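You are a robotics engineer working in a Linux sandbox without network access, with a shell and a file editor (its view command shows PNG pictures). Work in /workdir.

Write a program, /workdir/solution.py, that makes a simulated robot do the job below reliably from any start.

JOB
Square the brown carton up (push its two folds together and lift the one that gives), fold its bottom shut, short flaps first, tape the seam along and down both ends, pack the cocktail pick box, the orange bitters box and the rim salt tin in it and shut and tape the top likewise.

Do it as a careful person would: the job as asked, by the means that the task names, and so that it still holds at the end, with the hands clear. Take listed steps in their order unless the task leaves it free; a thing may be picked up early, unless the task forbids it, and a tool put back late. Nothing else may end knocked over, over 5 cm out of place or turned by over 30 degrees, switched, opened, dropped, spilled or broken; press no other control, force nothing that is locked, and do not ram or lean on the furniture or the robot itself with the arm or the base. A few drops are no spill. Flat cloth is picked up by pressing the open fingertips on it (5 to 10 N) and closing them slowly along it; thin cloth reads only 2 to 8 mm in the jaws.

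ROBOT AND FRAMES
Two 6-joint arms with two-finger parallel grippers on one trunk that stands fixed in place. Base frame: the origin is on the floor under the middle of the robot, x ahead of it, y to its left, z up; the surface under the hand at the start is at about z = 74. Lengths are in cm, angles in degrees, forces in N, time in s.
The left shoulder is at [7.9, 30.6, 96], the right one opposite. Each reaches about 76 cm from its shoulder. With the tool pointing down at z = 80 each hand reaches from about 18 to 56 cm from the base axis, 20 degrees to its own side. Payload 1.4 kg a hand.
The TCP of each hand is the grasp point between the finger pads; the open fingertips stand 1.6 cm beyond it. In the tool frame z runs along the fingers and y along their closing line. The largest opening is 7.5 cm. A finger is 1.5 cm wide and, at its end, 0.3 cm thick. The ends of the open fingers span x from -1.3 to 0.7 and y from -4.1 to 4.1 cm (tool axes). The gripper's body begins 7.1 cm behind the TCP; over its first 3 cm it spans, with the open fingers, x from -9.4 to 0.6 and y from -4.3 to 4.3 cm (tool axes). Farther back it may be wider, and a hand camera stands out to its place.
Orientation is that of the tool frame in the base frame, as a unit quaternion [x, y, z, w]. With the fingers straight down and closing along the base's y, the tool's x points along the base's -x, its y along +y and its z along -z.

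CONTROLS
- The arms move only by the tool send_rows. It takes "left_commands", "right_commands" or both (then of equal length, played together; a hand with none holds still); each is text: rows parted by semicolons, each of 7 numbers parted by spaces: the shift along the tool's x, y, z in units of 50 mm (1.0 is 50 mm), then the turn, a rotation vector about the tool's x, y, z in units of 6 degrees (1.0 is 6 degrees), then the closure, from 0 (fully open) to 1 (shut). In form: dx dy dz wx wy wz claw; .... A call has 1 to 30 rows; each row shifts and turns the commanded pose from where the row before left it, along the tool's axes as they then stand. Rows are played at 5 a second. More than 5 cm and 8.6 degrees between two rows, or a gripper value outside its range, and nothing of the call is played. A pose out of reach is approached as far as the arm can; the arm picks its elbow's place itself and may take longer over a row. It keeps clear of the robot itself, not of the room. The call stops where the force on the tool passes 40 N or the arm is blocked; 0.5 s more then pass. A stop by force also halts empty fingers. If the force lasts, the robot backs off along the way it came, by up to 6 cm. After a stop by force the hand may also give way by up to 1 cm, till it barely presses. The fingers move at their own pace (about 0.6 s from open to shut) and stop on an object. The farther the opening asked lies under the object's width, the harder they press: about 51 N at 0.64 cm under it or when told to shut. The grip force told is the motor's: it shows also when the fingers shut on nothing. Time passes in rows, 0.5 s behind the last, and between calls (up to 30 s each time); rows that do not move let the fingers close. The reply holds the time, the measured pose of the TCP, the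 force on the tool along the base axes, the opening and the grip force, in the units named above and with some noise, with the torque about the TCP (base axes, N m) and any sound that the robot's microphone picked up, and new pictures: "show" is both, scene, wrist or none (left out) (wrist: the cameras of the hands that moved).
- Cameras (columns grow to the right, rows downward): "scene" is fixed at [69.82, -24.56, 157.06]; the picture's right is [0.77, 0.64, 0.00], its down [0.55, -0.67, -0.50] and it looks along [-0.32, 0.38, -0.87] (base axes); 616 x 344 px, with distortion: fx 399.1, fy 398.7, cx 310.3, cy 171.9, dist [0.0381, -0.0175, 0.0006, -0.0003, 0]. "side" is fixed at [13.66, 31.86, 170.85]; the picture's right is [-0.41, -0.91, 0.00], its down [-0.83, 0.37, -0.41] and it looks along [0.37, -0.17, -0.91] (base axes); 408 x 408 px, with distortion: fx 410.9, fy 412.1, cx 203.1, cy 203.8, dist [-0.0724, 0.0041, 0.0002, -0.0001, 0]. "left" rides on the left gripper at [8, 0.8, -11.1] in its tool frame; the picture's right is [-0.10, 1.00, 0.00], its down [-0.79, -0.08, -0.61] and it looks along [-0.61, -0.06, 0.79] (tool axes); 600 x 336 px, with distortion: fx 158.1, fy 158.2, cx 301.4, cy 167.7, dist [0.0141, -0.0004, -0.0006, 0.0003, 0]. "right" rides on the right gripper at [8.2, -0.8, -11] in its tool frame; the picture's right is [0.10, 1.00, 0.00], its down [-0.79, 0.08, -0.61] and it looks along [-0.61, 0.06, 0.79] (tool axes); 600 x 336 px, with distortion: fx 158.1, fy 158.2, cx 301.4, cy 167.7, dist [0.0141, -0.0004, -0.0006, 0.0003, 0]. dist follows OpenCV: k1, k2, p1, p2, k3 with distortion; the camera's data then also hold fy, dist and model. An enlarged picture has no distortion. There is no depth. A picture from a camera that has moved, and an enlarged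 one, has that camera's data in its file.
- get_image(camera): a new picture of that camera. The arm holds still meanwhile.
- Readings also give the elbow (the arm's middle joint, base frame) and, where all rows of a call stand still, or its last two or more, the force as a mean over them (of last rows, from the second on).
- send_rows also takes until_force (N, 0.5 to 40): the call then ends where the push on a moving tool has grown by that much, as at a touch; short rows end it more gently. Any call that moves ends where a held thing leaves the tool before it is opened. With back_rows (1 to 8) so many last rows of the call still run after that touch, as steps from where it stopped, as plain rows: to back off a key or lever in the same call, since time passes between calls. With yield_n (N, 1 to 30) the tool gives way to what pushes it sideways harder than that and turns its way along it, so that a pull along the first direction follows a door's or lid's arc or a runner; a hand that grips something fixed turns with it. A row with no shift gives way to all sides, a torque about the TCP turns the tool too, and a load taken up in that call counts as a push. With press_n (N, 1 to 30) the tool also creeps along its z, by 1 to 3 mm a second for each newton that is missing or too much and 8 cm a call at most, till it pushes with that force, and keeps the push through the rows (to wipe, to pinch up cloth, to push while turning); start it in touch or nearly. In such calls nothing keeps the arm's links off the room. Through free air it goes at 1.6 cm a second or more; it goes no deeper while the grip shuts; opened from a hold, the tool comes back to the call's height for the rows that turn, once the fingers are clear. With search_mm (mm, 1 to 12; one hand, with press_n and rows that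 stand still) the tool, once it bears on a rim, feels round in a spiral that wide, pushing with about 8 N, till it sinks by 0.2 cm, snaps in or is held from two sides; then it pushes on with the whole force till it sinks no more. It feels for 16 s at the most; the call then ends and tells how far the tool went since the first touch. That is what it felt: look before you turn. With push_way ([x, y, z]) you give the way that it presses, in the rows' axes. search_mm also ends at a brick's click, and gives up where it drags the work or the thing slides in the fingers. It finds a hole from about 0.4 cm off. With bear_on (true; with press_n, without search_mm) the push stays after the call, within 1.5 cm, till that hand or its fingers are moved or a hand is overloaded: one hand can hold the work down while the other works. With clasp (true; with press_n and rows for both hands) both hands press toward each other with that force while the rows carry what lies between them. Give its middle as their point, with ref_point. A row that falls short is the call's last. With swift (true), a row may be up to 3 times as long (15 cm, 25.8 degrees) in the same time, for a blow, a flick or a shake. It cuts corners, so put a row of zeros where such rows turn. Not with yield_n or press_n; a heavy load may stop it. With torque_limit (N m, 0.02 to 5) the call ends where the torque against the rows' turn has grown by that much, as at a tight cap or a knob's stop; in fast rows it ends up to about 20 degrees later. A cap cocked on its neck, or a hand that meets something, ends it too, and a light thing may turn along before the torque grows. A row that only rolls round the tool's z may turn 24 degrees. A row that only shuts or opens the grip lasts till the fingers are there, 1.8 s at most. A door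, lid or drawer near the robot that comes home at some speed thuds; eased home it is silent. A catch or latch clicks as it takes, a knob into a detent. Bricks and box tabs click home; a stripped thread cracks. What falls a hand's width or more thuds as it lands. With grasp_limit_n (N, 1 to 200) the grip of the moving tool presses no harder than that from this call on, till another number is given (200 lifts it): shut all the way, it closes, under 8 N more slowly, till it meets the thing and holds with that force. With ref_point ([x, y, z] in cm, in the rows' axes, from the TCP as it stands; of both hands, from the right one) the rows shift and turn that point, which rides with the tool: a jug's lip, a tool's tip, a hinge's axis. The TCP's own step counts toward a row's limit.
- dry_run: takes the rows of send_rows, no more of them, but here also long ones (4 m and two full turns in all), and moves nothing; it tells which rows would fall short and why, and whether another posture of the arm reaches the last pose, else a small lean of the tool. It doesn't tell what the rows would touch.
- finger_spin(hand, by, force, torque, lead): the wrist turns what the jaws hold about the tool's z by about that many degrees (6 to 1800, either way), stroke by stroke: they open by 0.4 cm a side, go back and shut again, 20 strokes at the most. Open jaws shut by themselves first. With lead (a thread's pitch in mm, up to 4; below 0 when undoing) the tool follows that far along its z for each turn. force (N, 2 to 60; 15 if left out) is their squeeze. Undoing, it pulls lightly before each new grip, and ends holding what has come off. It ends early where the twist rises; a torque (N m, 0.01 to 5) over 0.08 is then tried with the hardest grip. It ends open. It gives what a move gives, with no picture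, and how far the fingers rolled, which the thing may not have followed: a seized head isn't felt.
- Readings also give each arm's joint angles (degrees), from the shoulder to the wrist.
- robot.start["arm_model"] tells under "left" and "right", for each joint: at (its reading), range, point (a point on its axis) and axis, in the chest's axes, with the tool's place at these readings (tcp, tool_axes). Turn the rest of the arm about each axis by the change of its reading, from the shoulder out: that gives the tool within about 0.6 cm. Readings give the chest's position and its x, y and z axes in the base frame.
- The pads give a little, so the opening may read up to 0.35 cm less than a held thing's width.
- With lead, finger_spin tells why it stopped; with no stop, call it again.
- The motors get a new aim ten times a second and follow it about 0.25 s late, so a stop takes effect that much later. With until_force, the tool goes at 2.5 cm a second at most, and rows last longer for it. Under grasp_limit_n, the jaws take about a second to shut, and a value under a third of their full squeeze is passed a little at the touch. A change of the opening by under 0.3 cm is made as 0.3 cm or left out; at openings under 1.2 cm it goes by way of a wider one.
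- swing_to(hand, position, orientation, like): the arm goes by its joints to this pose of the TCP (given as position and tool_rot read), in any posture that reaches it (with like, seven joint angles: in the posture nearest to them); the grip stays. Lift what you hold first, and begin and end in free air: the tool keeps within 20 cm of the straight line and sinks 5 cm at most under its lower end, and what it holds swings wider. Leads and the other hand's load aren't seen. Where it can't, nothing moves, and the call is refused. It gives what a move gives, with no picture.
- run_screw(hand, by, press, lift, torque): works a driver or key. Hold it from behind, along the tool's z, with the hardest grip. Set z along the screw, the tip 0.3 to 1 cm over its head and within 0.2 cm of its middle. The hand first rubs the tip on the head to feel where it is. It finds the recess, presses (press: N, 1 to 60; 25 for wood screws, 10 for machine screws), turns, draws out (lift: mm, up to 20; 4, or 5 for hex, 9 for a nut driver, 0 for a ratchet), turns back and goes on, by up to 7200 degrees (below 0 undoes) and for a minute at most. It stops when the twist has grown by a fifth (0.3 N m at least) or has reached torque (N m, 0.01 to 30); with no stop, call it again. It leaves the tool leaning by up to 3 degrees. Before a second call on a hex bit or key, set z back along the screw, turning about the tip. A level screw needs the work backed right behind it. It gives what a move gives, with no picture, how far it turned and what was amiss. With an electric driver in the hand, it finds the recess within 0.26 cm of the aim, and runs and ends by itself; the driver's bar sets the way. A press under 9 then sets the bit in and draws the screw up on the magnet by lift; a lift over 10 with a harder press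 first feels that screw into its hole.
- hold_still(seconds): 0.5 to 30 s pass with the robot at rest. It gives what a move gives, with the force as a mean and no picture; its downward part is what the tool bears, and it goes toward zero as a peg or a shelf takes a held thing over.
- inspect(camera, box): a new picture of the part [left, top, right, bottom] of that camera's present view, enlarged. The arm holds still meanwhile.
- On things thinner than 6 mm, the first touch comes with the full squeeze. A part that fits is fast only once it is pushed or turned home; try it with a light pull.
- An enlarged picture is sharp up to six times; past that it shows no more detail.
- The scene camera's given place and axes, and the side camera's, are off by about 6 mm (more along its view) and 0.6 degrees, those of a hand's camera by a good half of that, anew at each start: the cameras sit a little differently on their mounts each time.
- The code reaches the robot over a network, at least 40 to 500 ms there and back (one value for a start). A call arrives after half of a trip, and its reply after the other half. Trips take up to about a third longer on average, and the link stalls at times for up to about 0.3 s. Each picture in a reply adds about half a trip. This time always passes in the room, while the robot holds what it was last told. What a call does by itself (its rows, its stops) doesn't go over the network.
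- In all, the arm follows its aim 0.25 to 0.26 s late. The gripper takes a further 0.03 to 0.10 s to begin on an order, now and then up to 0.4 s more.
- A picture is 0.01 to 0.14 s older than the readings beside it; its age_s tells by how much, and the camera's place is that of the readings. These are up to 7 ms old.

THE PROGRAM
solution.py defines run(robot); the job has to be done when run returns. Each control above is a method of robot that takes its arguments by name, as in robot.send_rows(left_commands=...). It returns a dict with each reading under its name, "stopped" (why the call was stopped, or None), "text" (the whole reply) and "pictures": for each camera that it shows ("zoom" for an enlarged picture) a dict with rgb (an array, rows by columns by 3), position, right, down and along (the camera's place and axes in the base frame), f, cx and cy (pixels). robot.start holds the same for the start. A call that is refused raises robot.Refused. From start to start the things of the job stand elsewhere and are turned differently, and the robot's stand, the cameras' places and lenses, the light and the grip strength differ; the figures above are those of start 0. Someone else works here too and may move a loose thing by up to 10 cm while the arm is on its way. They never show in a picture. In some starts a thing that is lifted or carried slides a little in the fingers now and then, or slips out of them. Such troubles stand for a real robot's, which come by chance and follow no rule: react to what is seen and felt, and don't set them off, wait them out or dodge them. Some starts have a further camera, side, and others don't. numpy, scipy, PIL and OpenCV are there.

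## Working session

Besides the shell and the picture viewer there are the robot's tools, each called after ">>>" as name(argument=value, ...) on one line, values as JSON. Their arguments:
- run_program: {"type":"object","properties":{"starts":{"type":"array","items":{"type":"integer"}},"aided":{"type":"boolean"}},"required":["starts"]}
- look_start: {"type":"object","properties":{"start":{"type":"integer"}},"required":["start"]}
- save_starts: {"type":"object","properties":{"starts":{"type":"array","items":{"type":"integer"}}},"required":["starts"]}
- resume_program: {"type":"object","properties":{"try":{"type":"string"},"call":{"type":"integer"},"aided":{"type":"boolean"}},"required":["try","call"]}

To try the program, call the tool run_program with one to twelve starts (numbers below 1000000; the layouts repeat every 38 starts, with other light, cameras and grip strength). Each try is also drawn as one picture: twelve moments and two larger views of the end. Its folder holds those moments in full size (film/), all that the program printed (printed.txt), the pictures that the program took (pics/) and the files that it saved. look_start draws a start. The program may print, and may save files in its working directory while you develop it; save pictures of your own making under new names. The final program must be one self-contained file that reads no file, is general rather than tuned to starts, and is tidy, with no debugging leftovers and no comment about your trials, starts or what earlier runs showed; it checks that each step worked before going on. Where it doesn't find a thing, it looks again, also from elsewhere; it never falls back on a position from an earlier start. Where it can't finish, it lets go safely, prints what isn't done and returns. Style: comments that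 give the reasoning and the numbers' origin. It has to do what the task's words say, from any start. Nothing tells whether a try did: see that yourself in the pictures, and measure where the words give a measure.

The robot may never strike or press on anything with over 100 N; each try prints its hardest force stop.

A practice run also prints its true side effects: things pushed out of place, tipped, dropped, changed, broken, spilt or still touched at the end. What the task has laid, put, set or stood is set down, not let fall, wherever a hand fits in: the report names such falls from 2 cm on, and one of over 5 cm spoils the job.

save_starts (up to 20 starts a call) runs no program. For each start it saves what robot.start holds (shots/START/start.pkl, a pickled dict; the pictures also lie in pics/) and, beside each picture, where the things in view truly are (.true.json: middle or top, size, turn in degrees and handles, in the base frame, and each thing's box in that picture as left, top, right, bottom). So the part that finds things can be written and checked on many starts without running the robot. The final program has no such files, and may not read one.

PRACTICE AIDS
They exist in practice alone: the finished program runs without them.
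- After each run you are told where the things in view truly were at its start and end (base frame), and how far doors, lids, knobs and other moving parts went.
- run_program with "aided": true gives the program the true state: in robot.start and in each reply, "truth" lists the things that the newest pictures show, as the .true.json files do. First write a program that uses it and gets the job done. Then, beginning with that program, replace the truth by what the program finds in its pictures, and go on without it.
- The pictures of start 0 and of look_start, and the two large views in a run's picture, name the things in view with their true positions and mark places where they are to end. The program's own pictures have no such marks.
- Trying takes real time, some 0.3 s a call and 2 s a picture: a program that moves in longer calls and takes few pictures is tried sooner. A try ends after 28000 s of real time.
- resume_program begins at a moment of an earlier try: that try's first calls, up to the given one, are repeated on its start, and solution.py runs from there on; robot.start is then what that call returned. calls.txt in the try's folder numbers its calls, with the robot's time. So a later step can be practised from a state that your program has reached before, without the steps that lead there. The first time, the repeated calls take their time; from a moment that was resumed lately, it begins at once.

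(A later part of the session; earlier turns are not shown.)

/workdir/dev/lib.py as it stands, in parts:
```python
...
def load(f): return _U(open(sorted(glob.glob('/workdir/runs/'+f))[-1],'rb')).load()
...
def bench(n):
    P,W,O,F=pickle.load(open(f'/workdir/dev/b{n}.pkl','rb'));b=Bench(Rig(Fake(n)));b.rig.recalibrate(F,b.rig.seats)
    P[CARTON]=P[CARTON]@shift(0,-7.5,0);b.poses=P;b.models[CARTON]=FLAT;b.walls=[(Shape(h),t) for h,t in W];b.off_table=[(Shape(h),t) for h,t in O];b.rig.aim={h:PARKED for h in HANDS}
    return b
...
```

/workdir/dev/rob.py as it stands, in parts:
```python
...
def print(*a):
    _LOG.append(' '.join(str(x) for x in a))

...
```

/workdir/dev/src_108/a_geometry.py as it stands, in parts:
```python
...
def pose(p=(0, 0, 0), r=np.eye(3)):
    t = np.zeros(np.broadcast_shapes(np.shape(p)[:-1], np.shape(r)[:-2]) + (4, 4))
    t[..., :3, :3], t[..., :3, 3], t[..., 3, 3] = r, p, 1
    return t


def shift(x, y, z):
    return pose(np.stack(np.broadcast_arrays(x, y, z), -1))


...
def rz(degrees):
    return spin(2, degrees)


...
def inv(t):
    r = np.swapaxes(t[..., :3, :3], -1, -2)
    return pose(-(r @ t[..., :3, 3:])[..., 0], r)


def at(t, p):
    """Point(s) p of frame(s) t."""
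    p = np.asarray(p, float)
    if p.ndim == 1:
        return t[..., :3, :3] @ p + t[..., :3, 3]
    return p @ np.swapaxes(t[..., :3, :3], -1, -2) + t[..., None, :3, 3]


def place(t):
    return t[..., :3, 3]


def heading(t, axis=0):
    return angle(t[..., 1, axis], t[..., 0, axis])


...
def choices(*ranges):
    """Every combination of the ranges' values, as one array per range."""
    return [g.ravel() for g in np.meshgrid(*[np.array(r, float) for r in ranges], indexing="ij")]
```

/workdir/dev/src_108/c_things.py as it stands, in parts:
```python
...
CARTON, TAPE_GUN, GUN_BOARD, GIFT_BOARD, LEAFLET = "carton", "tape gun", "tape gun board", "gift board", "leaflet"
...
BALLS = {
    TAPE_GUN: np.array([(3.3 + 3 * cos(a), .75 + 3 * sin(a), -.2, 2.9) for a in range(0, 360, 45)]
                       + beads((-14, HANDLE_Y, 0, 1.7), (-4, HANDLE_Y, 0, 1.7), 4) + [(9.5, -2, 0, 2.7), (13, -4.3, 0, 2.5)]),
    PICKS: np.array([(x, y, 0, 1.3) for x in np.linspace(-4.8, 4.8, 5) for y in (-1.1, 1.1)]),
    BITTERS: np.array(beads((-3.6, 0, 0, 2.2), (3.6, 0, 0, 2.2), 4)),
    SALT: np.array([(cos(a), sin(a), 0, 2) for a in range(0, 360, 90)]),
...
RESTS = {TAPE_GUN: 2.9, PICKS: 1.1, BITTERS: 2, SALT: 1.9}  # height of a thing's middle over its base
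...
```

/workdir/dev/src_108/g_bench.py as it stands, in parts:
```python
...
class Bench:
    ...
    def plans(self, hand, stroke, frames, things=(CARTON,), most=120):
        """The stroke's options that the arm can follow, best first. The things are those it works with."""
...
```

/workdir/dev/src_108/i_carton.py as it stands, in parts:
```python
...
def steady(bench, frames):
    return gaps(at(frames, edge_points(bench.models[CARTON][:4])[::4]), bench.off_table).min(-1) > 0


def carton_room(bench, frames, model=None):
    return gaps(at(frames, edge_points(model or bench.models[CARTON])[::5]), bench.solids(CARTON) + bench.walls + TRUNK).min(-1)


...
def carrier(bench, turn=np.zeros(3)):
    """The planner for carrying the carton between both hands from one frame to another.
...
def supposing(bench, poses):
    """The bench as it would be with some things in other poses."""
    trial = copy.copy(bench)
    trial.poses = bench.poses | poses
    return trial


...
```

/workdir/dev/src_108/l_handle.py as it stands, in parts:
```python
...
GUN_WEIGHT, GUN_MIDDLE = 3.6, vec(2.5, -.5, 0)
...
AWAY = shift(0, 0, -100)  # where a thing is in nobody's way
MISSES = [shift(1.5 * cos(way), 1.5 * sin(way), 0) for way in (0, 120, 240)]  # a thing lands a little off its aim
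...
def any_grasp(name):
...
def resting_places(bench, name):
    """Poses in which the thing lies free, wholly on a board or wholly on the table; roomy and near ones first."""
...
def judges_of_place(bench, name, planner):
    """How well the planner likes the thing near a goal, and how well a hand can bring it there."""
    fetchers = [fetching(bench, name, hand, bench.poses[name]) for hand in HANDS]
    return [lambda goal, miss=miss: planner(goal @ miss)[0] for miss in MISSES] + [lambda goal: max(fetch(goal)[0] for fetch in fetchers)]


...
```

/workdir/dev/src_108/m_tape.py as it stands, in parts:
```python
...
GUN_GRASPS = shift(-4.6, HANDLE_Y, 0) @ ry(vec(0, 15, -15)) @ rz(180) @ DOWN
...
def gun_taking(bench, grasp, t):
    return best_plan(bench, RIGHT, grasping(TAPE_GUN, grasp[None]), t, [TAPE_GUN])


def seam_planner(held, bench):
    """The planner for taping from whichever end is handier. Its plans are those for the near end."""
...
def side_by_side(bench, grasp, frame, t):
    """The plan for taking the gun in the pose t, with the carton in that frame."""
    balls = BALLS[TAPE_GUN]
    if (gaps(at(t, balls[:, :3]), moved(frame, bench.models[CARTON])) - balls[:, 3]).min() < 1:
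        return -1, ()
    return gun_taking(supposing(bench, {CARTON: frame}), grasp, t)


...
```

```bash
cd /workdir/dev; nproc; grep -n "def edge_points" -A12 ../src/*.py; grep -n "class Shape" -A32 ../src/c_things.py; ./A 108_start468 0 300 170 'look|follow' | tail -40
```

```text
2
../src/h_survey.py:98:def edge_points(model):
../src/h_survey.py-99-    return np.concatenate([at(t, shape.points) for shape, t in model if shape.colour])
../src/h_survey.py-100-
../src/h_survey.py-101-
../src/h_survey.py-102-def top_view(views, points):
../src/h_survey.py-103-    """The median colour that the views show at the points (0 where none does), and how many do."""
../src/h_survey.py-104-    seen = np.array([view.shows(points) for view in views])
../src/h_survey.py-105-    colours = np.sort([view.read(view.rgb, view.project(points)) for view in views] * seen[..., None], 0)
../src/h_survey.py-106-    count = seen.sum(0)
../src/h_survey.py-107-    return np.take_along_axis(colours, -1 - count[None, ..., None] // 2, 0)[0] + 5, count
../src/h_survey.py-108-
../src/h_survey.py-109-
../src/h_survey.py-110-def find_room(bench, views, free):
9:class Shape:
10-    """A box, or with round_=True an upright cylinder, given by its half sizes."""
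11-
12-    def __init__(self, half, colour=None, round_=False):
13-        self.half, self.colour, self.round = vec(*half), colour, round_
14-        if colour is None:
15-            return
16-        if round_:
17-            a = np.arange(0, 360, 15)
18-            ring = np.stack([cos(a), sin(a), 0 * a], 1) * self.half
19-        else:
20-            ring = np.array([(1, 1, 0), (-1, 1, 0), (-1, -1, 0), (1, -1, 0)]) * self.half
21-        ahead, up = np.roll(ring, -1, 0), EZ * self.half
22-        sides = unit(np.cross(ahead - ring, EZ))
23-        samples = []
24-        for i, (a, b, side) in enumerate(zip(ring, ahead, sides)):
25-            for start, end, face in ((a + up, b + up, EZ), (a - up, b - up, -EZ),
26-                                     (a - up, a + up, sides[i - 1])):
27-                count = round(norm(end - start) / .75)
28-                samples += [(start + (end - start) * (k + .5) / count, unit(end - start), side, face)
29-                            for k in range(count)]
30-        # Points along the edges, the edge's direction there, and the normals of its two faces.
31-        self.points, self.ways, self.face_a, self.face_b = np.array(samples).transpose(1, 0, 2)
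32-
33-    def distance(self, p):
34-        """How far outside it the points are, which are given as three rows."""
35-        d = np.abs(p) - np.float32(self.half[:, None])
36-        if self.round:
37-            d = np.stack([np.sqrt(p[0] ** 2 + p[1] ** 2) - float(self.half[0]), d[2]])
38-        return np.sqrt((np.maximum(d, 0) ** 2).sum(0)) + np.minimum(d.max(0), 0)
39-
40-    def hit(self, eye, rays):
41-        """How far along each ray it is entered (inf if missed)."""
224 follow 12 [0.8 0.7] [0.1 2.2] |C 33.5 22.9 86.6 y -24.0 t 90 W 87 b 119 93 0 -1 t 0 0 1 1
225 follow 13 [0.6 2.2] [0.3 2.3] |C 33.6 22.9 86.6 y -24.0 t 90 W 88 b 129 93 0 -1 t 0 0 1 1
226 follow 14 [0.4 3.5] [0.2 2.3] |C 33.9 22.8 86.6 y -23.0 t 90 W 88 b 141 93 0 -1 t 0 0 1 1
227 follow 15 [0.4 4.3] [0.3 2.2] |C 34.1 22.9 86.6 y -23.0 t 90 W 88 b 152 93 0 -1 t 0 0 1 1
228 |C 34.0 22.9 86.6 y -23.0 t 90 W 88 b 152 93 0 -1 t 0 0 1 1
233 look [7.7 8.5 7.7 7.7 8.5 7.7] [-0.8 0.1] 87.70 [87.8] 0.5 |C 33.7 23.0 86.6 y -24.0 t 90 W 87 b 93 93 0 -1 t 0 0 1 1
233 fold it 1.00
242 follow 2 [0.5 0.] [0.2 0.] |C 33.7 23.0 86.6 y -24.0 t 90 W 87 b 93 93 0 1 t 0 0 1 1
243 follow 3 [0.1 0.9] [0.1 0.3] |C 33.7 23.0 86.6 y -24.0 t 90 W 87 b 93 93 0 8 t 0 0 1 1
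244 follow 4 [0.2 0.8] [0.2 0.6] |C 33.7 23.0 86.6 y -25.0 t 90 W 87 b 93 93 0 19 t 0 0 1 1
245 follow 5 [0.1 0.6] [0.1 0.9] |C 33.7 23.0 86.6 y -25.0 t 90 W 87 b 93 93 0 32 t 0 0 1 1
246 follow 6 [0.2 0.7] [0.1 1.2] |C 33.7 23.0 86.6 y -25.0 t 90 W 87 b 93 93 0 48 t 0 0 1 1
247 follow 7 [0.2 0.9] [0.1 1.4] |C 33.7 23.0 86.6 y -25.0 t 90 W 87 b 93 93 0 60 t 0 0 1 1
248 follow 8 [0.2 1.2] [0.1 1.7] |C 33.8 23.0 86.6 y -25.0 t 90 W 87 b 93 93 0 70 t 0 0 1 1
249 follow 9 [0.2 1.2] [0.7 1.9] |C 33.7 22.9 86.6 y -25.0 t 90 W 87 b 93 93 0 82 t 0 0 1 0
250 follow 10 [0.5 1.2] [0.3 1.9] |C 33.8 23.1 86.6 y -25.0 t 90 W 87 b 92 93 0 90 t 0 0 0 1
251 |C 33.8 23.1 86.6 y -25.0 t 90 W 87 b 92 93 0 90 t 0 0 0 1
256 look [7.6 9. 8. 7.6 9. 8.2] [0.1 -0.] 87.48 [45.9] 0.5 |C 33.7 23.0 86.6 y -25.0 t 90 W 87 b 92 93 0 53 t 0 0 1 1
256 position -1 0.72 [38. 30] -174 156
256 carry it 1.00
264 |C 33.9 23.2 86.6 y -25.0 t 90 W 87 b 92 93 0 53 t 0 0 0 1
266 |C 38.6 22.0 87.7 y 7.0 t 87 W 87 b 92 93 0 53 t 0 0 0 1
272 look [8.1 1.] [0.3 -0.] 86.94 0.5 |C 38.5 21.9 86.6 y 6.0 t 90 W 87 b 92 93 0 53 t 0 0 2 1
272 fold it 1.00
280 follow 2 [0.2 0.] [0.6 0.] |C 38.7 21.7 86.6 y 7.0 t 90 W 88 b 92 93 3 53 t 0 0 2 1
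281 follow 3 [0.2 0.4] [0.2 1.1] |C 38.8 21.7 86.6 y 7.0 t 90 W 88 b 92 93 9 53 t 0 0 2 1
282 follow 4 [0.1 0.9] [0.3 1.1] |C 38.9 21.9 86.6 y 6.0 t 90 W 88 b 92 93 20 53 t 0 0 1 2
283 follow 5 [0.1 1.1] [0.4 1.5] |C 38.8 21.9 86.6 y 6.0 t 90 W 88 b 92 93 33 53 t 0 0 1 2
284 follow 6 [0.1 1.4] [0.8 0.8] |C 38.6 21.8 86.6 y 6.0 t 90 W 87 b 92 93 52 53 t 0 0 1 2
285 follow 7 [0.1 1.6] [0.7 1.1] |C 38.6 21.9 86.6 y 6.0 t 90 W 87 b 92 93 64 53 t 0 0 0 2
286 follow 8 [0.2 1.7] [0.6 2.3] |C 38.7 22.1 86.6 y 6.0 t 90 W 88 b 92 93 76 53 t 0 0 0 3
287 follow 9 [0.3 1.3] [0.2 3.4] |C 38.7 22.1 86.6 y 6.0 t 90 W 88 b 92 93 86 53 t 0 0 0 3
288 follow 10 [0.3 0.8] [0.6 3.6] |C 38.7 22.1 86.6 y 6.0 t 90 W 88 b 92 93 90 53 t 0 0 0 3
289 |C 38.7 22.1 86.6 y 6.0 t 90 W 88 b 92 93 90 53 t 0 0 0 3
294 look [7.4 8.5 7.4 7.4 8.5 7.4] [-0. 0.2] 87.45 [51.7] 0.6 |C 38.6 22.0 86.6 y 6.0 t 90 W 88 b 92 93 53 53 t 0 0 0 2
294 == s3 tape the bottom 692s cpu 101
294 position -1 0.20 False
294 position -1 0.20 False
294 position -1 0.20 False
294 MISHAP Troublethere is no room for taping lay_out:2550 < tape_seam:2556
```

```bash
cd /workdir/src; sed -n 140,250p l_handle.py; cat m_tape.py
```

```text
def let_go(bench, hand, width, t):
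    """Open the jaws, and note the pose in which the thing is left."""
    bench.poses[bench.held.pop(hand)[0]] = t
    bench.cargo[hand], bench.rig.borne[hand] = NOTHING, []
    for opening in (0, width, width):  # first the arm ceases to bear the weight, or it would spring up
        with contextlib.suppress(Blocked):
            bench.rig.move({hand: [bench.rig.aim[hand]]}, 4, widths={hand: opening})


def set_down(bench, plan):
    """The hand stops where it feels the table, since the thing may have slid down in the fingers."""
    bench.clear_way(plan)
    bench.go(plan.hand, bench.postures(plan)[0], 15)
    try:
        bench.rig.move({plan.hand: bench.postures(plan)}, 2.5, until_force=12)
    except Blocked:
        note('touched down', bench.lag(plan, -1), bench.rig.force(plan.hand))
        if norm(bench.lag(plan, -1)) > 4:
            raise
    let_go(bench, plan.hand, plan.stroke.widths[-1], plan.frames[-1])
    bench.play([plan], STEPS[-2::-1], 8)


def empty_hands(bench):
    """Put what is still held back where it was taken from, and find what has fallen."""
    for hand, (name, held, plan) in list(bench.held.items()):
        if holds(bench, hand):
            with contextlib.suppress(Trouble):
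                bench.stand_by(OTHER[hand], plan)
            set_down(bench, plan)
        else:
            let_go(bench, hand, WIDE, laid(bench, name, bench.rig.tool(hand) @ held))
            bench.draw_back()
            locate(bench, name)


def fetching(bench, name, hand, start):
    """The planner for taking the thing from the start to some goal."""
    def plans(t):
        return bench.plans(hand, any_grasp(name), t, [name], 200)

    takes = plans(start)
    return lambda goal: matching(takes, takes and plans(goal))


def transfer(bench, name, goal):
    plans = reach_for(bench, name, lambda t: max([fetching(bench, name, hand, t)(goal) for hand in HANDS], key=liked))
    take(bench, name, plans[0])
    set_down(bench, plans[1])
    locate(bench, name)


def resting_places(bench, name):
    """Poses in which the thing lies free, wholly on a board or wholly on the table; roomy and near ones first."""
    t, balls = bench.poses[name], BALLS[name]
    x, y, turn, base = choices(range(-30, 31, 2), range(-30, 31, 2), np.arange(0, PERIODS[name], 20) - PERIODS[name] // 40 * 20, (0, BOARD))
    poses = shift(t[0, 3] + x, t[1, 3] + y, TABLE + base + RESTS[name]) @ rz(heading(t) + turn)
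    foot, radii, off_boards = footprint(bench, name, poses)
    room = np.minimum.reduce([
        np.where(base > 0, 9 * (off_boards.max(1) < .1), (off_boards - radii).min(1) + 1), gaps(foot, bench.off_table).min(1) - .5,
        (gaps(at(poses, balls[:, :3]), bench.solids(name, GUN_BOARD, GIFT_BOARD) + bench.walls + TRUNK) - balls[:, 3]).min(1)])
    order = np.argsort(np.hypot(x, y) + np.abs(turn) / 15 + 100 * (room < 3))
    return poses[order[room[order] > 1.2]]


def judges_of_place(bench, name, planner):
    """How well the planner likes the thing near a goal, and how well a hand can bring it there."""
    fetchers = [fetching(bench, name, hand, bench.poses[name]) for hand in HANDS]
    return [lambda goal, miss=miss: planner(goal @ miss)[0] for miss in MISSES] + [lambda goal: max(fetch(goal)[0] for fetch in fetchers)]


def relocate(bench, name, planner):
    """Lay the thing where the planner likes it clearly better. Tells whether there was such a place."""
    t = bench.poses[name]
    goal, better = best_of(resting_places(bench, name), judges_of_place(bench, name, planner), .7)
    note('fetch', name, better, goal is not None and (place(goal) - place(t), heading(goal) - heading(t)))
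    if goal is None or better < planner(t)[0] + .1:
        return False
    transfer(bench, name, goal)
    return True


def leaving_free(name, other, bench):
    """The planner that tells how well a pose of the other thing lets the hands get at the named one."""
    def plan(t):
        return max([best_plan(supposing(bench, {other: t}), hand, any_grasp(name), bench.poses[name], [name]) for hand in HANDS], key=first)
    return plan


def make_room(bench, name):
    """If one of the goods or the carton keeps the hands from the thing, move that away. Tells whether it did."""
    for other in [other for other in (*GOODS, CARTON) if other in bench.poses and other != name]:
        planner = leaving_free(name, other, bench)
        if planner(bench.poses[other])[1] or not planner(AWAY)[1]:
            continue
        if other == CARTON:
            position(bench, functools.partial(leaving_free, name, CARTON))
            raise Trouble(f"the {name} lies too close to the carton")  # the step has to be planned anew
        return relocate(bench, other, planner)
    return False


def within_reach(bench, name, planner):
    """If the planner cannot well take the thing where it lies, lay it where it can."""
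    for _ in range(3):
        if planner(bench.poses[name])[0] > .3 or not (make_room(bench, name) or relocate(bench, name, planner)):
            return


# ---------------------------------------------------------------- taping
# The seam's frame lies on the shut flaps, with x the way that the gun travels.

SEAM = shift(0, 0, HINGE[0] + THICK / 2) @ rz(90)
END, LEG = 10.5 + THICK, 5.5  # the end walls' outer faces, and how far the tape goes down them
# Only with the hand's camera toward its nose can the wrist hang the gun nose down.
# Held square, the gun tapes in the most places; the hand reaches farther if it leans.
GUN_GRASPS = shift(-4.6, HANDLE_Y, 0) @ ry(vec(0, 15, -15)) @ rz(180) @ DOWN
PRESSING, CUTTING = 4, 4  # the number of steps in which the long flaps are pressed shut, and in which the tape is finished and cut
NEAR_EDGE, FAR_EDGE = 8, 3  # the steps that take the roller round the edges


def gun_stroke(steps, scene, held, liking):
    """Each step is the roller's (x, z), how far the nose points forward, and the roller's (x, z) force."""
    tools = [SEAM @ shift(x, 0, z) @ ry(-lean) @ aligned_to(-EZ, EY) @ pose(-ROLLER) @ inv(held) for x, z, lean, *_ in steps]
    return Stroke(table_of(tools), len(steps) * [scene], forces=[SEAM[:3, :3] @ (ahead, 0, up) for *_, ahead, up in steps],
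                  touch=at(held, ROLLER), cargo=cargo_of(TAPE_GUN, held), liking=liking)


def taping(bench, held):
    """The strokes of the hand that holds the carton and of the gun: at the near end, along the top, at the far end.

    The tape sticks only under a few newtons, more than the carton's friction on the table takes.
    So the other hand presses on the flaps ahead of the gun at first, and beside it at last.
    """
    upper, lower, r = bench.folds["upper"], bench.folds["lower"], ROLLER_RADIUS
    shut = carton_model(90, SHUT, lower)
    near, far = vec(8, 16, 25), vec(-56, -64, -72)  # so that the gun's frame and its blade clear the end walls
    # At an edge, the roller is let round it before the push changes direction, or it would catch there.
    steps = PRESSING * [(-END - r - 3, -LEG, near, 0, 0)] + [
        (-END - r - .5, -LEG, near, 0, 0), (-END - r, -LEG, near, 6, 0), (-END - r, -3.7, near, 6, 1), (-END - r, -.5, near, 6, 1),
        (-END - r, r, near, 4, 1), (-END + 1.3, r + .2, near, 0, 0), (-END + 1.7, r, near, 0, -7), (-5.5, r, near, 0, -8)]
    y, yaw, pitch, flip = choices((0, 2, 4), (-30, -15, 0, 15, 30), range(-60, 61, 15), (90, 270))
    holding = [(7.2, 7, 0), (7.2, 3.2, 2), (6, 1.7, 10)] + (len(steps) - 3) * [(5, .3, 15)]
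    ahead = Stroke(table_of([tips_at(0, y, SEAM[2, 3] + z, rz(yaw) @ rx(pitch) @ rz(flip) @ DOWN) for _, z, _ in holding]),
                   [carton_model(90, np.maximum(upper, fold), lower) for fold in (0, 54, 70)] + (len(steps) - 3) * [shut],
                   [width for width, *_ in holding], [-force * EZ for *_, force in holding], touching=4, liking=-np.abs(yaw) / 150 - y / 15)
    near_end = ahead, gun_stroke(steps, shut, held, -np.abs(near - 16) / 100)

    steps = [(-5, r, 12, 0, -8), (-1, r, -10, 0, -9), (3.5, r, -35, 0, -8), (8, r, far, 0, -6)]
    top = gun_stroke(steps, shut, held, -np.abs(far + 64) / 100)

    steps = 2 * [(8, r, far, 0, -6)] + [
        (END - .6, r, far, 0, -6), (END + r + .2, -1.5, far, 0, 0), (END + r, -1.8, far, -4, -1), (END + r, -2.8, far, -4, -1),
        (END + r, -LEG, far, -4, 0), (END + r, -LEG, -45, -4, 0), (END + r + .9, -LEG, -26, -3, 0), (END + r + 3.5, -LEG, -26, 0, 0)]
    turn = any_way((8, 22, 38, 52, 66))
    way, x, y = choices(range(len(turn)), (-5.2, 0, 5.2), (-5.5, -2, 2, 6))
    heights = [3] + (len(steps) - 1) * [.3]
    beside = Stroke(table_of([tips_at(x, y, SEAM[2, 3] + z, turn[way.astype(int)]) for z in heights]), len(steps) * [shut],
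                    forces=[-14 * (z < 1) * EZ for z in heights], liking=-np.abs(x) / 40 - np.abs(y - 1) / 30)
    return near_end, top, (beside, gun_stroke(steps, shut, held, -np.abs(far + 64) / 100))


def gun_taking(bench, grasp, t):
    return best_plan(bench, RIGHT, grasping(TAPE_GUN, grasp[None]), t, [TAPE_GUN])


def seam_planner(held, bench):
    """The planner for taping from whichever end is handier. Its plans are those for the near end."""
    (near_end, top, far_end), things = taping(bench, held), (CARTON, TAPE_GUN)

    def plan(frame):
        merit = 1
        for stroke in (far_end[1], near_end[1], top):
            if (merit := min(merit, best_plan(bench, RIGHT, stroke, frame, things)[0])) < 0:
                return -1, ()
        near, plans = both_plans(bench, near_end, frame, things)
        merit = min(merit, near, both_plans(bench, far_end, frame, things, None)[0] if plans else -1)
        return (merit, plans) if merit > 0 else (-1, ())
    return lambda frame: max(plan(frame), plan(frame @ rz(180)), key=first)


def has_run(bench):
    """Tell whether, since this was last asked, the tape was heard running off the roll without parting."""
    heard, bench.rig.heard = bench.rig.heard, ""
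    return "rip" in heard and "snap" not in heard


def round_edge(bench, plans, step, way):
    """The tape's pull may hold the roller back at an edge. It is urged on that way until it is round it."""
    gun = plans[-1]
    for urge in range(6):
        gun.extra_force = urge * (gun.frames[0] @ SEAM)[:3, :3] @ way
        bench.play(plans, STEPS[step - (not urge):step + 1], speed=4)
        note('edge', urge, bench.lag(gun, step))
        if bench.lag(gun, step)[2] * (way[2] - way[0]) < .8:
            break
    gun.extra_force = np.zeros(3)


def has_slid(bench):
    """Tell whether the gun has slid away from the hand's camera. By 1.5 cm, the roll's red hub would look under 6.5 cm wide."""
    view, hub = bench.rig.view(RIGHT), bench.rig.tool(RIGHT) @ bench.held[RIGHT][1] @ HUB
    redness = view.read(view.chroma, view.project(at(hub, ground((0, 0), 27, 0)[:28] / 5))) @ (1, -1)
    note('hub', (redness > .28).sum(1).max() / 5)
    return (redness > .28).sum(1).max() / 5 < 6.5


def start_strip(bench, plans):
    """Press the flaps shut, and tape up the near end and on to them. If the tape does not take, both hands draw back."""
    holder, gun = plans
    bench.play(plans, STEPS[:PRESSING], speed=4)
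    bench.play(plans, STEPS[PRESSING:NEAR_EDGE - 1], speed=3)
    bench.rig.heard = ""  # the tape parts and starts anew where it leaves the bottom's strip
    bench.play(plans, [NEAR_EDGE - 1], speed=4)
    on_wall = has_run(bench)
    for urge in (0, 2, 3.5):  # as it is pressed down, the roller may drop back off the edge
        round_edge(bench, plans, NEAR_EDGE, EZ)
        gun.extra_force = urge * (gun.frames[0] @ SEAM)[:3, 0]
        bench.play(plans, STEPS[NEAR_EDGE + 1:], speed=4)
        note('on top', urge, bench.lag(gun, -1))
        if bench.lag(gun, -1)[2] < 1.5:
            break
    ran = [on_wall, has_run(bench) and norm(bench.lag(gun, -1)) < 3 + urge / 2]
    note(ran, bench.lag(gun, -1), ctruth())
    if not all(ran):
        gun.frames, gun.extra_force = gun.frames @ pose(SEAM[:3, :3] @ (-1, 0, 1.2)), -gun.forces()  # backward, the roller would dig in
        bench.play([gun], STEPS[::-1])
    bench.play([holder], STEPS[:1])
    return ran


def end_strip(bench, plans):
    """Tape down the far end and cut the tape; without the holding hand, if that is in the way. Tells whether all went well."""
    holder, gun = plans
    bench.grip({LEFT: 0})
    bench.play([gun], STEPS[:1])
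    try:
        bench.go(LEFT, bench.postures(holder)[0])
        bench.play(plans, STEPS[:2], speed=4)
        round_edge(bench, plans, FAR_EDGE, EX)
        bench.play(plans, STEPS[FAR_EDGE + 1:-CUTTING], speed=4)
    except Trouble as reason:
        note('UNHELD', reason)
        plans = [gun]
        bench.snagged([holder])
        bench.back_out([LEFT])
        bench.stand_by(LEFT, gun)
        round_edge(bench, plans, FAR_EDGE, EX)
    whole = has_run(bench)
    note(whole, bench.lag(gun, -CUTTING - 1), ctruth())
    with contextlib.suppress(Blocked):  # the robot may leave out the last bit, where the arms are closest
        bench.play(plans, STEPS[-CUTTING:], speed=4)
    with bench.attempt(plans):
        if holder in plans:
            bench.play([holder], STEPS[:1])
        bench.stand_by(LEFT, gun)
    return whole


def lay_strip(bench):
    """One pass of the gun. Tells for each stretch of its way whether the tape has run in one piece."""
    held = bench.held[RIGHT][1]
    plans = begin(bench, seam_planner(held, bench), "tape it")
    (_, top, far_end), frame = taping(bench, held), plans[0].frames[0]
    along, last = best_plan(bench, RIGHT, top, frame)[1], both_plans(bench, far_end, frame, most=None)[1]
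    if not along or not last:
        raise Trouble("the gun cannot get along the seam")
    if has_slid(bench):
        raise Trouble("the gun has slid in the fingers")
    if not all(ran := start_strip(bench, plans)):
        return ran
    set_carton(bench, upper=SHUT)
    bench.stand_by(LEFT, along[0])
    bench.play(along, STEPS[:], speed=4)
    return ran + [has_run(bench), end_strip(bench, last)]


def shows_tape(bench, views, face, along):
    """Tell whether a band along the x of this face of the carton is of a clearly stronger colour than the card beside it.

    If the views do not show the face, a hand's camera is brought round to it. What none can see is given the benefit of the doubt.
    """
    face, (x, y) = bench.poses[CARTON] @ face, np.meshgrid(along, (-1.2, 1.2, -5, 5))
    points, middle, side = at(face, np.stack([x, y, 0 * x], -1)), at(face, np.mean(along) * EX), face[:3, 2]

    def more_views():
        for slant, hand in itertools.product((55, 74), HANDS):
            for posture in lookouts(bench, hand, middle, 2, side, slant):
                with contextlib.suppress(Trouble):
                    bench.go(hand, posture)
                    view = bench.rig.view(hand)
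                    bench.stand_by(hand)
                    yield [view]

    for some in itertools.chain([views], more_views()):
        if some := [view for view in some if unit(place(view.eye) - middle) @ side > cos(75)]:
            strength = np.ma.array([norm(view.read(view.chroma, view.project(points))) for view in some],
                                   mask=[~view.shows(points, bench.solids(CARTON)) for view in some])
            ratios = strength[:, :2] / np.ma.median(strength[:, 2:], (1, 2), keepdims=True)
            if ratios.count() > len(along):
                note('tape ratio', float(np.ma.median(ratios)), *[view.camera for view in some])
                return np.ma.median(ratios) > 1.2
    note('tape unseen')
    return True


def is_taped(bench):
    views = look(bench, alternatives=[dict(upper=(54, 90, 54, 90))])
    halves = [(rz(turn) @ SEAM, np.arange(1, 10., 2)) for turn in (0, 180)]
    legs = [(face @ shift(END, 0, 0) @ ry(90), np.linspace(2.5, 3.7, 5)) for face, _ in halves]
    return all(shows_tape(bench, views, *band) for band in halves + legs)


def side_by_side(bench, grasp, frame, t):
    """The plan for taking the gun in the pose t, with the carton in that frame."""
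    balls = BALLS[TAPE_GUN]
    if (gaps(at(t, balls[:, :3]), moved(frame, bench.models[CARTON])) - balls[:, 3]).min() < 1:
        return -1, ()
    return gun_taking(supposing(bench, {CARTON: frame}), grasp, t)


def station_planner(grasp, rests, bench):
    """The planner for taping in a place that leaves the gun free to be taken in all the poses of some rest."""
    seam = seam_planner(inv(grasp), bench)

    def plan(frame):
        merit, plans = seam(frame)
        free = plans and any(all(side_by_side(bench, grasp, frame, t)[1] for t in rest) for rest in rests)
        return (merit, plans) if free else (-1, ())
    return plan


def lay_out(bench):
    """Bring the gun and the carton to places that suit one way of holding the gun. Returns the planner for taking it so."""
    for grasp in GUN_GRASPS:
        taking = functools.partial(gun_taking, bench, grasp)
        if taking(bench.poses[TAPE_GUN])[0] < .3:  # the gun is moved first, since the carton may hem it in
            judges, gunless = judges_of_place(bench, TAPE_GUN, taking), supposing(bench, {TAPE_GUN: AWAY})
            rests = (t @ MISSES for t in resting_places(bench, TAPE_GUN) if all(judge(t) > .3 for judge in judges))
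            planning = functools.partial(station_planner, grasp, list(itertools.islice(rests, 60)))
            spot = working_place(gunless, planning)
            if planning(gunless)(spot)[1]:
                within_reach(bench, TAPE_GUN, functools.partial(side_by_side, bench, grasp, spot))
        t = bench.poses[TAPE_GUN]
        if taking(t)[1] and position(bench, functools.partial(station_planner, grasp, [[t]]))(bench.poses[CARTON])[1]:
            return taking
    raise Trouble("there is no room for taping")


def tape_seam(bench):
    for _ in range(3):
        fold_shut(bench)
        rest, = reach_for(bench, TAPE_GUN, lay_out(bench))
        take(bench, TAPE_GUN, rest)
        ran = lay_strip(bench)
        set_down(bench, rest)
        bench.draw_back()
        if is_taped(bench) and all(ran):
            set_carton(bench, upper=SHUT)
            return
        if upright(bench) and not any(ran):  # a flap may stand up farther than the pictures tell
            fold_pair(bench, {0: LEVEL, 2: LEVEL})
    raise Trouble("the tape does not stick")


def put_gun_back(bench):
    home, t = bench.homes[TAPE_GUN], bench.poses[TAPE_GUN]
    if norm(place(t) - place(home)) > 2 or abs(wrap(heading(t) - heading(home))) > 12:
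        transfer(bench, TAPE_GUN, home)
```

```bash
cd /workdir/dev; ./A 108_start468 294 600 170 'look|follow' | tail -30;  ./A 108_start468 0 225 170 'look|follow|\|C' | tail -30; for d in ../runs/*_start*; do n=${d##*start}; if [[ $n =~ ^[0-9]+$ ]] && [ $((n%38)) = 12 ] && [ -f $d/log.txt ]; then echo $d $(grep -c . $d/log.txt) $(grep -E "DONE|GAVE" $d/log.txt | cut -c1-80); fi; done; python3 - <<'E'
from lib import *
b=load('108_start468/cp_s3*')
for k,t in b.poses.items(): print(k,place(t),heading(t))
for s,t in b.walls: print('wall',s.half,place(t),heading(t,0))
for s,t in b.off_table: print('off',s.half,place(t),heading(t,0))
b=bench(12)
for k,t in b.poses.items(): print(k,place(t),heading(t))
for s,t in b.walls: print('wall',s.half,place(t),heading(t,0))
for s,t in b.off_table: print('off',s.half,place(t),heading(t,0))
E
./V 108_start468 290-294 55
```

```text
294 look [7.4 8.5 7.4 7.4 8.5 7.4] [-0. 0.2] 87.45 [51.7] 0.6 |C 38.6 22.0 86.6 y 6.0 t 90 W 88 b 92 93 53 53 t 0 0 0 2
294 == s3 tape the bottom 692s cpu 101
294 position -1 0.20 False
294 position -1 0.20 False
294 position -1 0.20 False
294 MISHAP Troublethere is no room for taping lay_out:2550 < tape_seam:2556
302 position -1 0.20 False
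302 position -1 0.20 False
302 position -1 0.20 False
302 MISHAP Troublethere is no room for taping lay_out:2550 < tape_seam:2556
306 position -1 0.20 False
306 position -1 0.20 False
306 position -1 0.20 False
306 MISHAP Troublethere is no room for taping lay_out:2550 < tape_seam:2556
310 position -1 0.20 False
310 position -1 0.20 False
310 position -1 0.20 False
310 MISHAP Troublethere is no room for taping lay_out:2550 < tape_seam:2556
314 position -1 0.20 False
314 position -1 0.20 False
314 position -1 0.20 False
314 MISHAP Troublethere is no room for taping lay_out:2550 < tape_seam:2556
318 position -1 0.20 False
318 position -1 0.20 False
318 position -1 0.20 False
318 MISHAP Troublethere is no room for taping lay_out:2550 < tape_seam:2556
318 GAVE UP tape the bottom there is no room for taping
0 == s0 find the things 0s cpu 0
6 flat [38. 21. 74] 48.00 4
64 orange bitters box 0.72
64 rim salt tin 0.71
64 cocktail pick box 0.81
64 tape gun 0.65
64 == s1 square the carton up 112s cpu 11
64 slide -1 1 [37.7 20.6 81.8] [38. 21. 81.8] -30.0
64 slide it 1.00
84 square it up 0.97
96 felt left -0.02 [-3.0 3.6 11.6]
96 felt right -0.00 [-3.7 -4.9 7.1]
115 == s2 fold its bottom shut 200s cpu 14
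115 carry it 1.00
129 position -1 0.69 [33. 26] -153 113
129 carry it 0.68
144 carry it 0.82
159 position 0.36 0.36 [35. 27] -137 -137
159 fold it 0.36
188 position -1 0.69 [38. 30] 159 -147
188 carry it 0.60
205 fold it 0.69
../runs/039_start12 7
../runs/041_start12 1
../runs/082_start38050 139 308 GAVE UP tape the bottom there is no room for taping
../runs/086_start126 461 1100 GAVE UP fold its top shut a flap does not stay folded
../runs/087_start126 135 317 GAVE UP tape the bottom there is no room for taping
../runs/092_start240 304 730 DONE 3486s
../runs/108_start468 149 318 GAVE UP tape the bottom there is no room for taping
carton [38.35 30.1  86.71] 95.70889436239719
leaflet [56.34 55.25 74.  ] 49.00000000000001
orange bitters box [ 7.89 60.16 76.9 ] 40.58428910695908
rim salt tin [20.09 46.52 76.8 ] -0.9879569406388157
cocktail pick box [13.93 53.37 76.  ] 41.704785664789156
tape gun [67.35  3.74 77.8 ] 60.073031562102116
tape gun board [67.82  3.51 74.45] 59.45338512980773
gift board [14.   53.34 74.45] 41.7076082038002
wall [ 50. 200. 100.] [111.02 111.02 100.  ] 45.0
wall [ 50. 200. 100.] [-70.  70. 100.] 135.0
wall [ 50.  17. 100.] [-72.62  -3.32 100.  ] 45.0
wall [200.  50.   6.] [ 84.47 -84.47  80.  ] 45.0
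off [ 50. 200. 100.] [-15.37 -15.37 100.  ] -135.0
carton [37.4  20.11 74.  ] 46.0
leaflet [56.34 55.25 74.  ] 49.00000000000001
tape gun [66.9  3.  77.8] 59.99999999999999
tape gun board [67.4  3.2 74.4] 59.99999999999999
gift board [14.  52.5 74.4] 42.0
cocktail pick box [13.7 52.9 76. ] 42.0
orange bitters box [ 7.7 59.6 76.9] 42.0
rim salt tin [19.9 45.9 76.8] 42.0
wall [ 50. 200. 100.] [111.02 111.02 100.  ] 45.0
wall [ 50. 200. 100.] [-70.  70. 100.] 135.0
wall [ 50.  17. 100.] [-72.59  -3.29 100.  ] 45.0
wall [200.  50.   6.] [ 84.52 -84.52  80.  ] 45.0
off [ 50. 200. 100.] [-15.8 -15.8 100. ] -135.0
```

View /workdir/view/p.png

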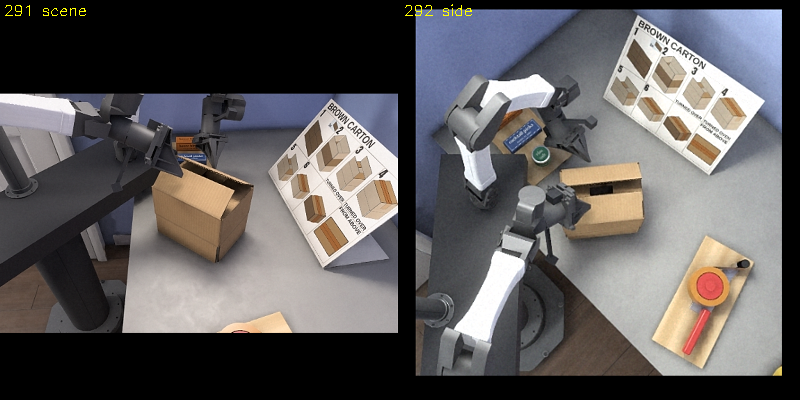

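```bash
cd /workdir/dev; grep -E "position|fetch|tape it|take tape|==" ../runs/092_start240/log.txt | cut -c1-150; cat > t110.py <<'E'
from lib import *
b=load(sys.argv[1])
t0=time.time()
for gi,grasp in enumerate(GUN_GRASPS):
    print('grasp',gi,'taking',gun_taking(b,grasp,b.poses[TAPE_GUN])[0])
    g=supposing(b,{TAPE_GUN:AWAY});seam=seam_planner(inv(grasp),g)
    fr=b.poses[CARTON]
    x,y,turn=choices(np.arange(30,62,2.),np.arange(-14,26,2.),np.arange(-90,90,10))
    F=shift(x,y,fr[2,3])@rz(turn)@pose(r=fr[:3,:3])
    st=steady(g,F);ro=carton_room(g,F);ro2=carton_room(b,F)
    n=0
    for f,r,r2 in zip(F[st&(ro>0)],ro[st&(ro>0)],ro2[st&(ro>0)]):
        m=seam(f)[0]
        if m>0:
            n+=1
            if n<25: print(place(f)[:2],round(heading(f,1)),'m %.2f room %.1f %.1f'%(m,r,r2),'gun',round(side_by_side(b,grasp,f,b.poses[TAPE_GUN])[0],2),'carry %.2f'%carrier(b)(f,f)[0])
    print(n,time.time()-t0)
E
python3 t110.py '108_start468/cp_s3*'
```

```text
0 == s0 find the things 0s cpu 0
64 == s1 square the carton up 128s cpu 14
116 == s2 fold its bottom shut 216s cpu 18
158 position -1 0.68 (array([32., 27.]), -164, 106)
263 == s3 tape the bottom 504s cpu 39
263 position -1 0.20 False
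263 position -1 0.20 False
263 position -1 0.20 False
269 position -1 0.20 False
269 position -1 0.20 False
269 position -1 0.20 False
273 position -1 0.20 False
273 position -1 0.20 False
273 position -1 0.43 (array([44.7, 10.6]), 152, -160)
273 fetch tape gun 1 (array([-10., -12.,   0.]), np.float64(20.00000000000002))
273 take tape gun 1.00 right
293 position -1 0.49 (array([45.5,  9.9]), 151, -160)
309 position -1 0.49 (array([45.5,  9.8]), 151, 152)
323 take tape gun 1.00 right
334 tape it 0.65 ['left', 'right']
382 == s4 turn it over 2329s cpu 822
382 position -1 1 (array([44.,  9.]), 142, 152)
411 position -1 0.86 (array([44.,  9.]), 137, 147)
439 == s5 pack the cocktail pick box 2417s cpu 827
439 position -1 0.64 (array([43.6, 15.4]), -140, 140)
484 == s6 pack the orange bitters box 2571s cpu 878
510 == s7 pack the rim salt tin 2611s cpu 880
536 == s8 fold its top shut 2650s cpu 881
638 == s9 tape the top 2840s cpu 888
638 position -1 0.20 False
638 position -1 0.20 False
638 position -1 0.46 (array([45.2, 11.7]), 158, -147)
654 position 0.28 0.37 (array([47. , 12.8]), 155, 155)
654 take tape gun 1.00 right
665 tape it 0.28 ['left', 'right']
711 == s10 put the tape gun back 3460s cpu 1198
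711 take tape gun 1.00 right
grasp 0 taking -1
[42. 16.] 166 m 0.48 room 8.6 8.6 gun -1 carry 1.00
[44. 12.] 156 m 0.37 room 5.6 5.6 gun -1 carry 1.00
[46.  8.] 146 m 0.65 room 1.7 1.7 gun -1 carry 1.00
[46. 10.] 146 m 0.57 room 2.7 2.7 gun -1 carry 1.00
[46. 10.] 156 m 0.64 room 2.9 2.9 gun -1 carry 1.00
[46. 12.] 156 m 0.65 room 3.9 3.9 gun -1 carry 1.00
[46. 14.] 156 m 0.32 room 4.9 4.9 gun -1 carry 1.00
[48.  8.] 156 m 0.74 room 0.2 0.2 gun -1 carry 1.00
[48. 10.] 146 m 0.65 room 1.0 1.0 gun -1 carry 1.00
[48. 10.] 156 m 0.69 room 1.2 1.2 gun -1 carry 1.00
[48. 12.] 146 m 0.51 room 2.0 2.0 gun -1 carry 1.00
[48. 12.] 156 m 0.65 room 2.2 2.2 gun -1 carry 1.00
[48. 14.] 156 m 0.65 room 3.2 3.2 gun -1 carry 1.00
[50. 12.] 146 m 0.56 room 0.3 0.3 gun -1 carry 1.00
[50. 14.] 146 m 0.28 room 1.3 1.3 gun -1 carry 1.00
15 19.69093132019043
grasp 1 taking -1
[42. 16.] 166 m 0.48 room 8.6 8.6 gun -1 carry 1.00
[44.  8.] 136 m 0.28 room 2.6 2.6 gun -1 carry 1.00
[44. 12.] 156 m 0.37 room 5.6 5.6 gun -1 carry 1.00
[44. 14.] 166 m 1.00 room 5.9 5.9 gun -1 carry 1.00
[44. 16.] 166 m 0.65 room 6.9 6.9 gun -1 carry 1.00
[46.  8.] 136 m 0.29 room 0.9 0.9 gun -1 carry 1.00
[46.  8.] 146 m 0.65 room 1.7 1.7 gun -1 carry 1.00
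[46. 10.] 136 m 0.21 room 1.9 1.9 gun -1 carry 1.00
[46. 10.] 146 m 0.57 room 2.7 2.7 gun -1 carry 1.00
[46. 10.] 156 m 0.64 room 2.9 2.9 gun -1 carry 1.00
[46. 12.] 146 m 0.43 room 3.7 3.7 gun -1 carry 1.00
[46. 12.] 156 m 0.65 room 3.9 3.9 gun -1 carry 1.00
[46. 12.] 166 m 0.63 room 3.2 3.2 gun -1 carry 1.00
[46. 14.] 146 m 0.27 room 4.7 4.7 gun -1 carry 1.00
[46. 14.] 156 m 0.32 room 4.9 4.9 gun -1 carry 1.00
[48.  8.] 156 m 0.74 room 0.2 0.2 gun -1 carry 1.00
[48. 10.] 136 m 0.23 room 0.2 0.2 gun -1 carry 1.00
[48. 10.] 146 m 0.65 room 1.0 1.0 gun -1 carry 1.00
[48. 10.] 156 m 0.69 room 1.2 1.2 gun -1 carry 1.00
[48. 12.] 146 m 0.42 room 2.0 2.0 gun -1 carry 1.00
[48. 12.] 156 m 0.65 room 2.2 2.2 gun -1 carry 1.00
[48. 14.] 146 m 0.36 room 3.0 3.0 gun -1 carry 1.00
[48. 14.] 156 m 0.65 room 3.2 3.2 gun -1 carry 1.00
[48. 16.] 146 m 0.22 room 4.0 4.0 gun -1 carry 1.00
34 55.80609393119812
grasp 2 taking -1
[46.  8.] 146 m 0.55 room 1.7 1.7 gun -1 carry 1.00
1 62.22456765174866
```

```bash
cd /workdir/dev; cat > t111.py <<'E'
from lib import *
b=load(sys.argv[1])
t0=time.time();fr=b.poses[CARTON]
S=[shift(x,y,fr[2,3])@rz(h-heading(fr,1))@pose(r=fr[:3,:3]) for x,y,h in((42,16,166),(46,12,156),(48,14,156),(44,14,166))]
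R=resting_places(b,TAPE_GUN);print(len(R))
for h in HANDS: print(h,[round(p.merit,2) for p in b.plans(h,any_grasp(TAPE_GUN),b.poses[TAPE_GUN],[TAPE_GUN],200)][:30])
for gi,grasp in enumerate(GUN_GRASPS[:2]):
    taking=functools.partial(gun_taking,b,grasp);J=judges_of_place(b,TAPE_GUN,taking)
    n=0;k=0
    for t in R:
        if all(j(t)>.3 for j in J):
            n+=1
            ok=[sum(bool(side_by_side(b,grasp,s,u)[1]) for u in t@MISSES) for s in S]
            if n<6 or max(ok)==3:
                k+=1
                if k<25: print(n,place(t),round(heading(t)),ok)
    print('rests',n,time.time()-t0)
E
python3 t111.py '108_start468/cp_s3*'
```

```text
4224
left []
right [np.float64(1.0), np.float64(1.0), np.float64(0.97), np.float64(1.0), np.float64(0.32), np.float64(0.32)]
1 [49.35 -0.26 76.9 ] 100 [0, 0, 0, 0]
2 [47.35  3.74 76.9 ] 100 [0, 0, 0, 0]
3 [47.35  1.74 76.9 ] 100 [0, 0, 0, 0]
4 [53.35 -4.26 77.8 ] -40 [1, 0, 0, 0]
5 [45.35  3.74 76.9 ] 100 [0, 0, 0, 0]
rests 19 4.674492359161377
1 [49.35 -4.26 76.9 ] 100 [0, 0, 0, 0]
2 [47.35 -2.26 76.9 ] 100 [0, 0, 0, 0]
3 [45.35  1.74 76.9 ] 100 [0, 0, 0, 0]
4 [45.35 -0.26 76.9 ] 100 [0, 0, 0, 0]
5 [43.35  3.74 76.9 ] 100 [0, 0, 0, 0]
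rests 7 9.101426362991333
```

```bash
cd /workdir/dev; cat > t112.py <<'E'
from lib import *
import inspect
b=load(sys.argv[1])
t0=time.time();fr=b.poses[CARTON]
S=[shift(x,y,fr[2,3])@rz(h-heading(fr,1))@pose(r=fr[:3,:3]) for x,y,h in((42,16,166),(46,12,156),(48,14,156),(44,14,166))]
t=b.poses[TAPE_GUN]
for off in (pose(),shift(1,1,0),):
  for dt in (0,10):
    R=resting_places(supposing(b,{TAPE_GUN:off@t@rz(dt)}),TAPE_GUN);print('---',len(R))
    for gi,grasp in enumerate(GUN_GRASPS[:2]):
        taking=functools.partial(gun_taking,b,grasp);J=judges_of_place(b,TAPE_GUN,taking)
        for r in R:
            if taking(r)[0]>0:
                ok=[round(float(side_by_side(b,grasp,s,r)[0]),2) for s in S]
                if max(ok)>0 and J[-1](r)>0: print(gi,place(r),round(heading(r)),ok,np.array([j(r) for j in J]))
print(time.time()-t0)
E
python3 t112.py '108_start468/cp_s3*' | head -70
```

```text
--- 4224
0 [57.35 -6.26 77.8 ] -40 [0.71, -1.0, -1.0, -1.0] [-1.   -1.    0.76  1.  ]
1 [53.35 -4.26 77.8 ] -40 [0.57, -1.0, -1.0, -1.0] [ 0.31 -1.    0.62  1.  ]
--- 4211
--- 4382
0 [56.35 -9.26 77.8 ] 80 [1.0, 1.0, 1.0, 1.0] [-1.  1. -1.  1.]
0 [58.35 -7.26 77.8 ] -40 [0.46, -1.0, -1.0, 0.46] [-1.   -1.    0.56  1.  ]
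0 [56.35 -5.26 77.8 ] -40 [0.46, -1.0, -1.0, -1.0] [ 0.7  -1.    0.96  1.  ]
--- 4383
33.63948655128479
```

```bash
cd /workdir/dev; cat > t113.py <<'E'
from lib import *
b=load(sys.argv[1])
t0=time.time();fr=b.poses[CARTON]
print(BALLS[TAPE_GUN][BALLS[TAPE_GUN][:,3]>RESTS[TAPE_GUN]-.1],b.models[GUN_BOARD][0][0].half)
S=[shift(x,y,fr[2,3])@rz(h-heading(fr,1))@pose(r=fr[:3,:3]) for x,y,h in((42,16,166),(46,12,156),(48,14,156),(44,14,166))]
B=b.poses[GUN_BOARD];H=b.models[GUN_BOARD][0][0].half
x,y,h=choices(np.arange(48,64.),np.arange(-16,2.),np.arange(-180,180,10))
R=shift(x,y,77.8)@rz(h)
inside=(H[:2]-np.abs(at(inv(B)@R,GUN_MIDDLE)[:,:2])).min(1)
for gi,grasp in enumerate(GUN_GRASPS[:2]):
    taking=functools.partial(gun_taking,b,grasp);J=judges_of_place(b,TAPE_GUN,taking)
    for r,i in zip(R[inside>2],inside[inside>2]):
        if taking(r)[0]>0:
            ok=[round(float(side_by_side(b,grasp,s,r)[0]),2) for s in S]
            if ok[2]>0 and J[-1](r)>0: print(gi,place(r),round(heading(r)),'in %.1f'%i,ok,np.array([j(r) for j in J]))
print(time.time()-t0)
E
python3 t113.py '108_start468/cp_s3*' | head -70; grep -h -A3 "fetch tape gun" ../runs/*/log.txt | grep -E "fetch" | head -0; grep -n "^BALLS" -B8 -A6 ../src/c_things.py
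```

```text
[[ 6.3   0.75 -0.2   2.9 ]
 [ 5.42  2.87 -0.2   2.9 ]
 [ 3.3   3.75 -0.2   2.9 ]
 [ 1.18  2.87 -0.2   2.9 ]
 [ 0.3   0.75 -0.2   2.9 ]
 [ 1.18 -1.37 -0.2   2.9 ]
 [ 3.3  -2.25 -0.2   2.9 ]
 [ 5.42 -1.37 -0.2   2.9 ]] [17.    8.    0.45]
0 [55.  -9.  77.8] 80 in 2.2 [1.0, 1.0, 1.0, 1.0] [1. 1. 1. 1.]
0 [55.  -8.  77.8] 80 in 2.4 [1.0, -1.0, 1.0, 1.0] [0.89 1.   1.   1.  ]
0 [56.  -9.  77.8] 80 in 2.7 [1.0, 1.0, 1.0, 1.0] [ 0.58  1.   -1.    1.  ]
0 [56.  -8.  77.8] 80 in 3.3 [1.0, -1.0, 1.0, 1.0] [-1.  1. -1.  1.]
0 [56.  -7.  77.8] 80 in 2.8 [0.78, -1.0, 0.78, 0.78] [-1.  1. -1.  1.]
0 [ 57.  -10.   77.8] 80 in 2.4 [0.33, 0.33, 0.33, 0.33] [-1.  1. -1.  1.]
0 [ 58.  -11.   77.8] 70 in 2.1 [0.27, 0.27, 0.27, 0.27] [-1.    0.26  0.39  1.  ]
4.758245944976807
124-    GUN_BOARD: [(Shape((17, 8, BOARD / 2), CARD), pose())],
125-    GIFT_BOARD: [(Shape((8, 14, BOARD / 2), CARD), pose())],
126-    LEAFLET: [(Shape((.5, 22, 14.1)), shift(9.65 + 4.4 * side, 0, 13.2) @ ry(-20 * side)) for side in (-1, 1)],
127-    PICKS: [(Shape((6, 2.25, 1.1), BLUE), pose())],
128-    BITTERS: [(Shape((5.5, 2, 2), ORANGE), pose())],
129-    SALT: [(Shape((2.9, 2.9, .5), round_=True), shift(0, 0, 1.35)), (Shape((2.72, 2.72, 1.35), GREEN, True), shift(0, 0, -.55)),
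130-           (Shape((2.35, 2.35, .05), GREEN, True), shift(0, 0, 1.85))],
131-}
132:BALLS = {
133-    TAPE_GUN: np.array([(3.3 + 3 * cos(a), .75 + 3 * sin(a), -.2, 2.9) for a in range(0, 360, 45)]
134-                       + beads((-14, HANDLE_Y, 0, 1.7), (-4, HANDLE_Y, 0, 1.7), 4) + [(9.5, -2, 0, 2.7), (13, -4.3, 0, 2.5)]),
135-    PICKS: np.array([(x, y, 0, 1.3) for x in np.linspace(-4.8, 4.8, 5) for y in (-1.1, 1.1)]),
136-    BITTERS: np.array(beads((-3.6, 0, 0, 2.2), (3.6, 0, 0, 2.2), 4)),
137-    SALT: np.array([(cos(a), sin(a), 0, 2) for a in range(0, 360, 90)]),
138-}
```

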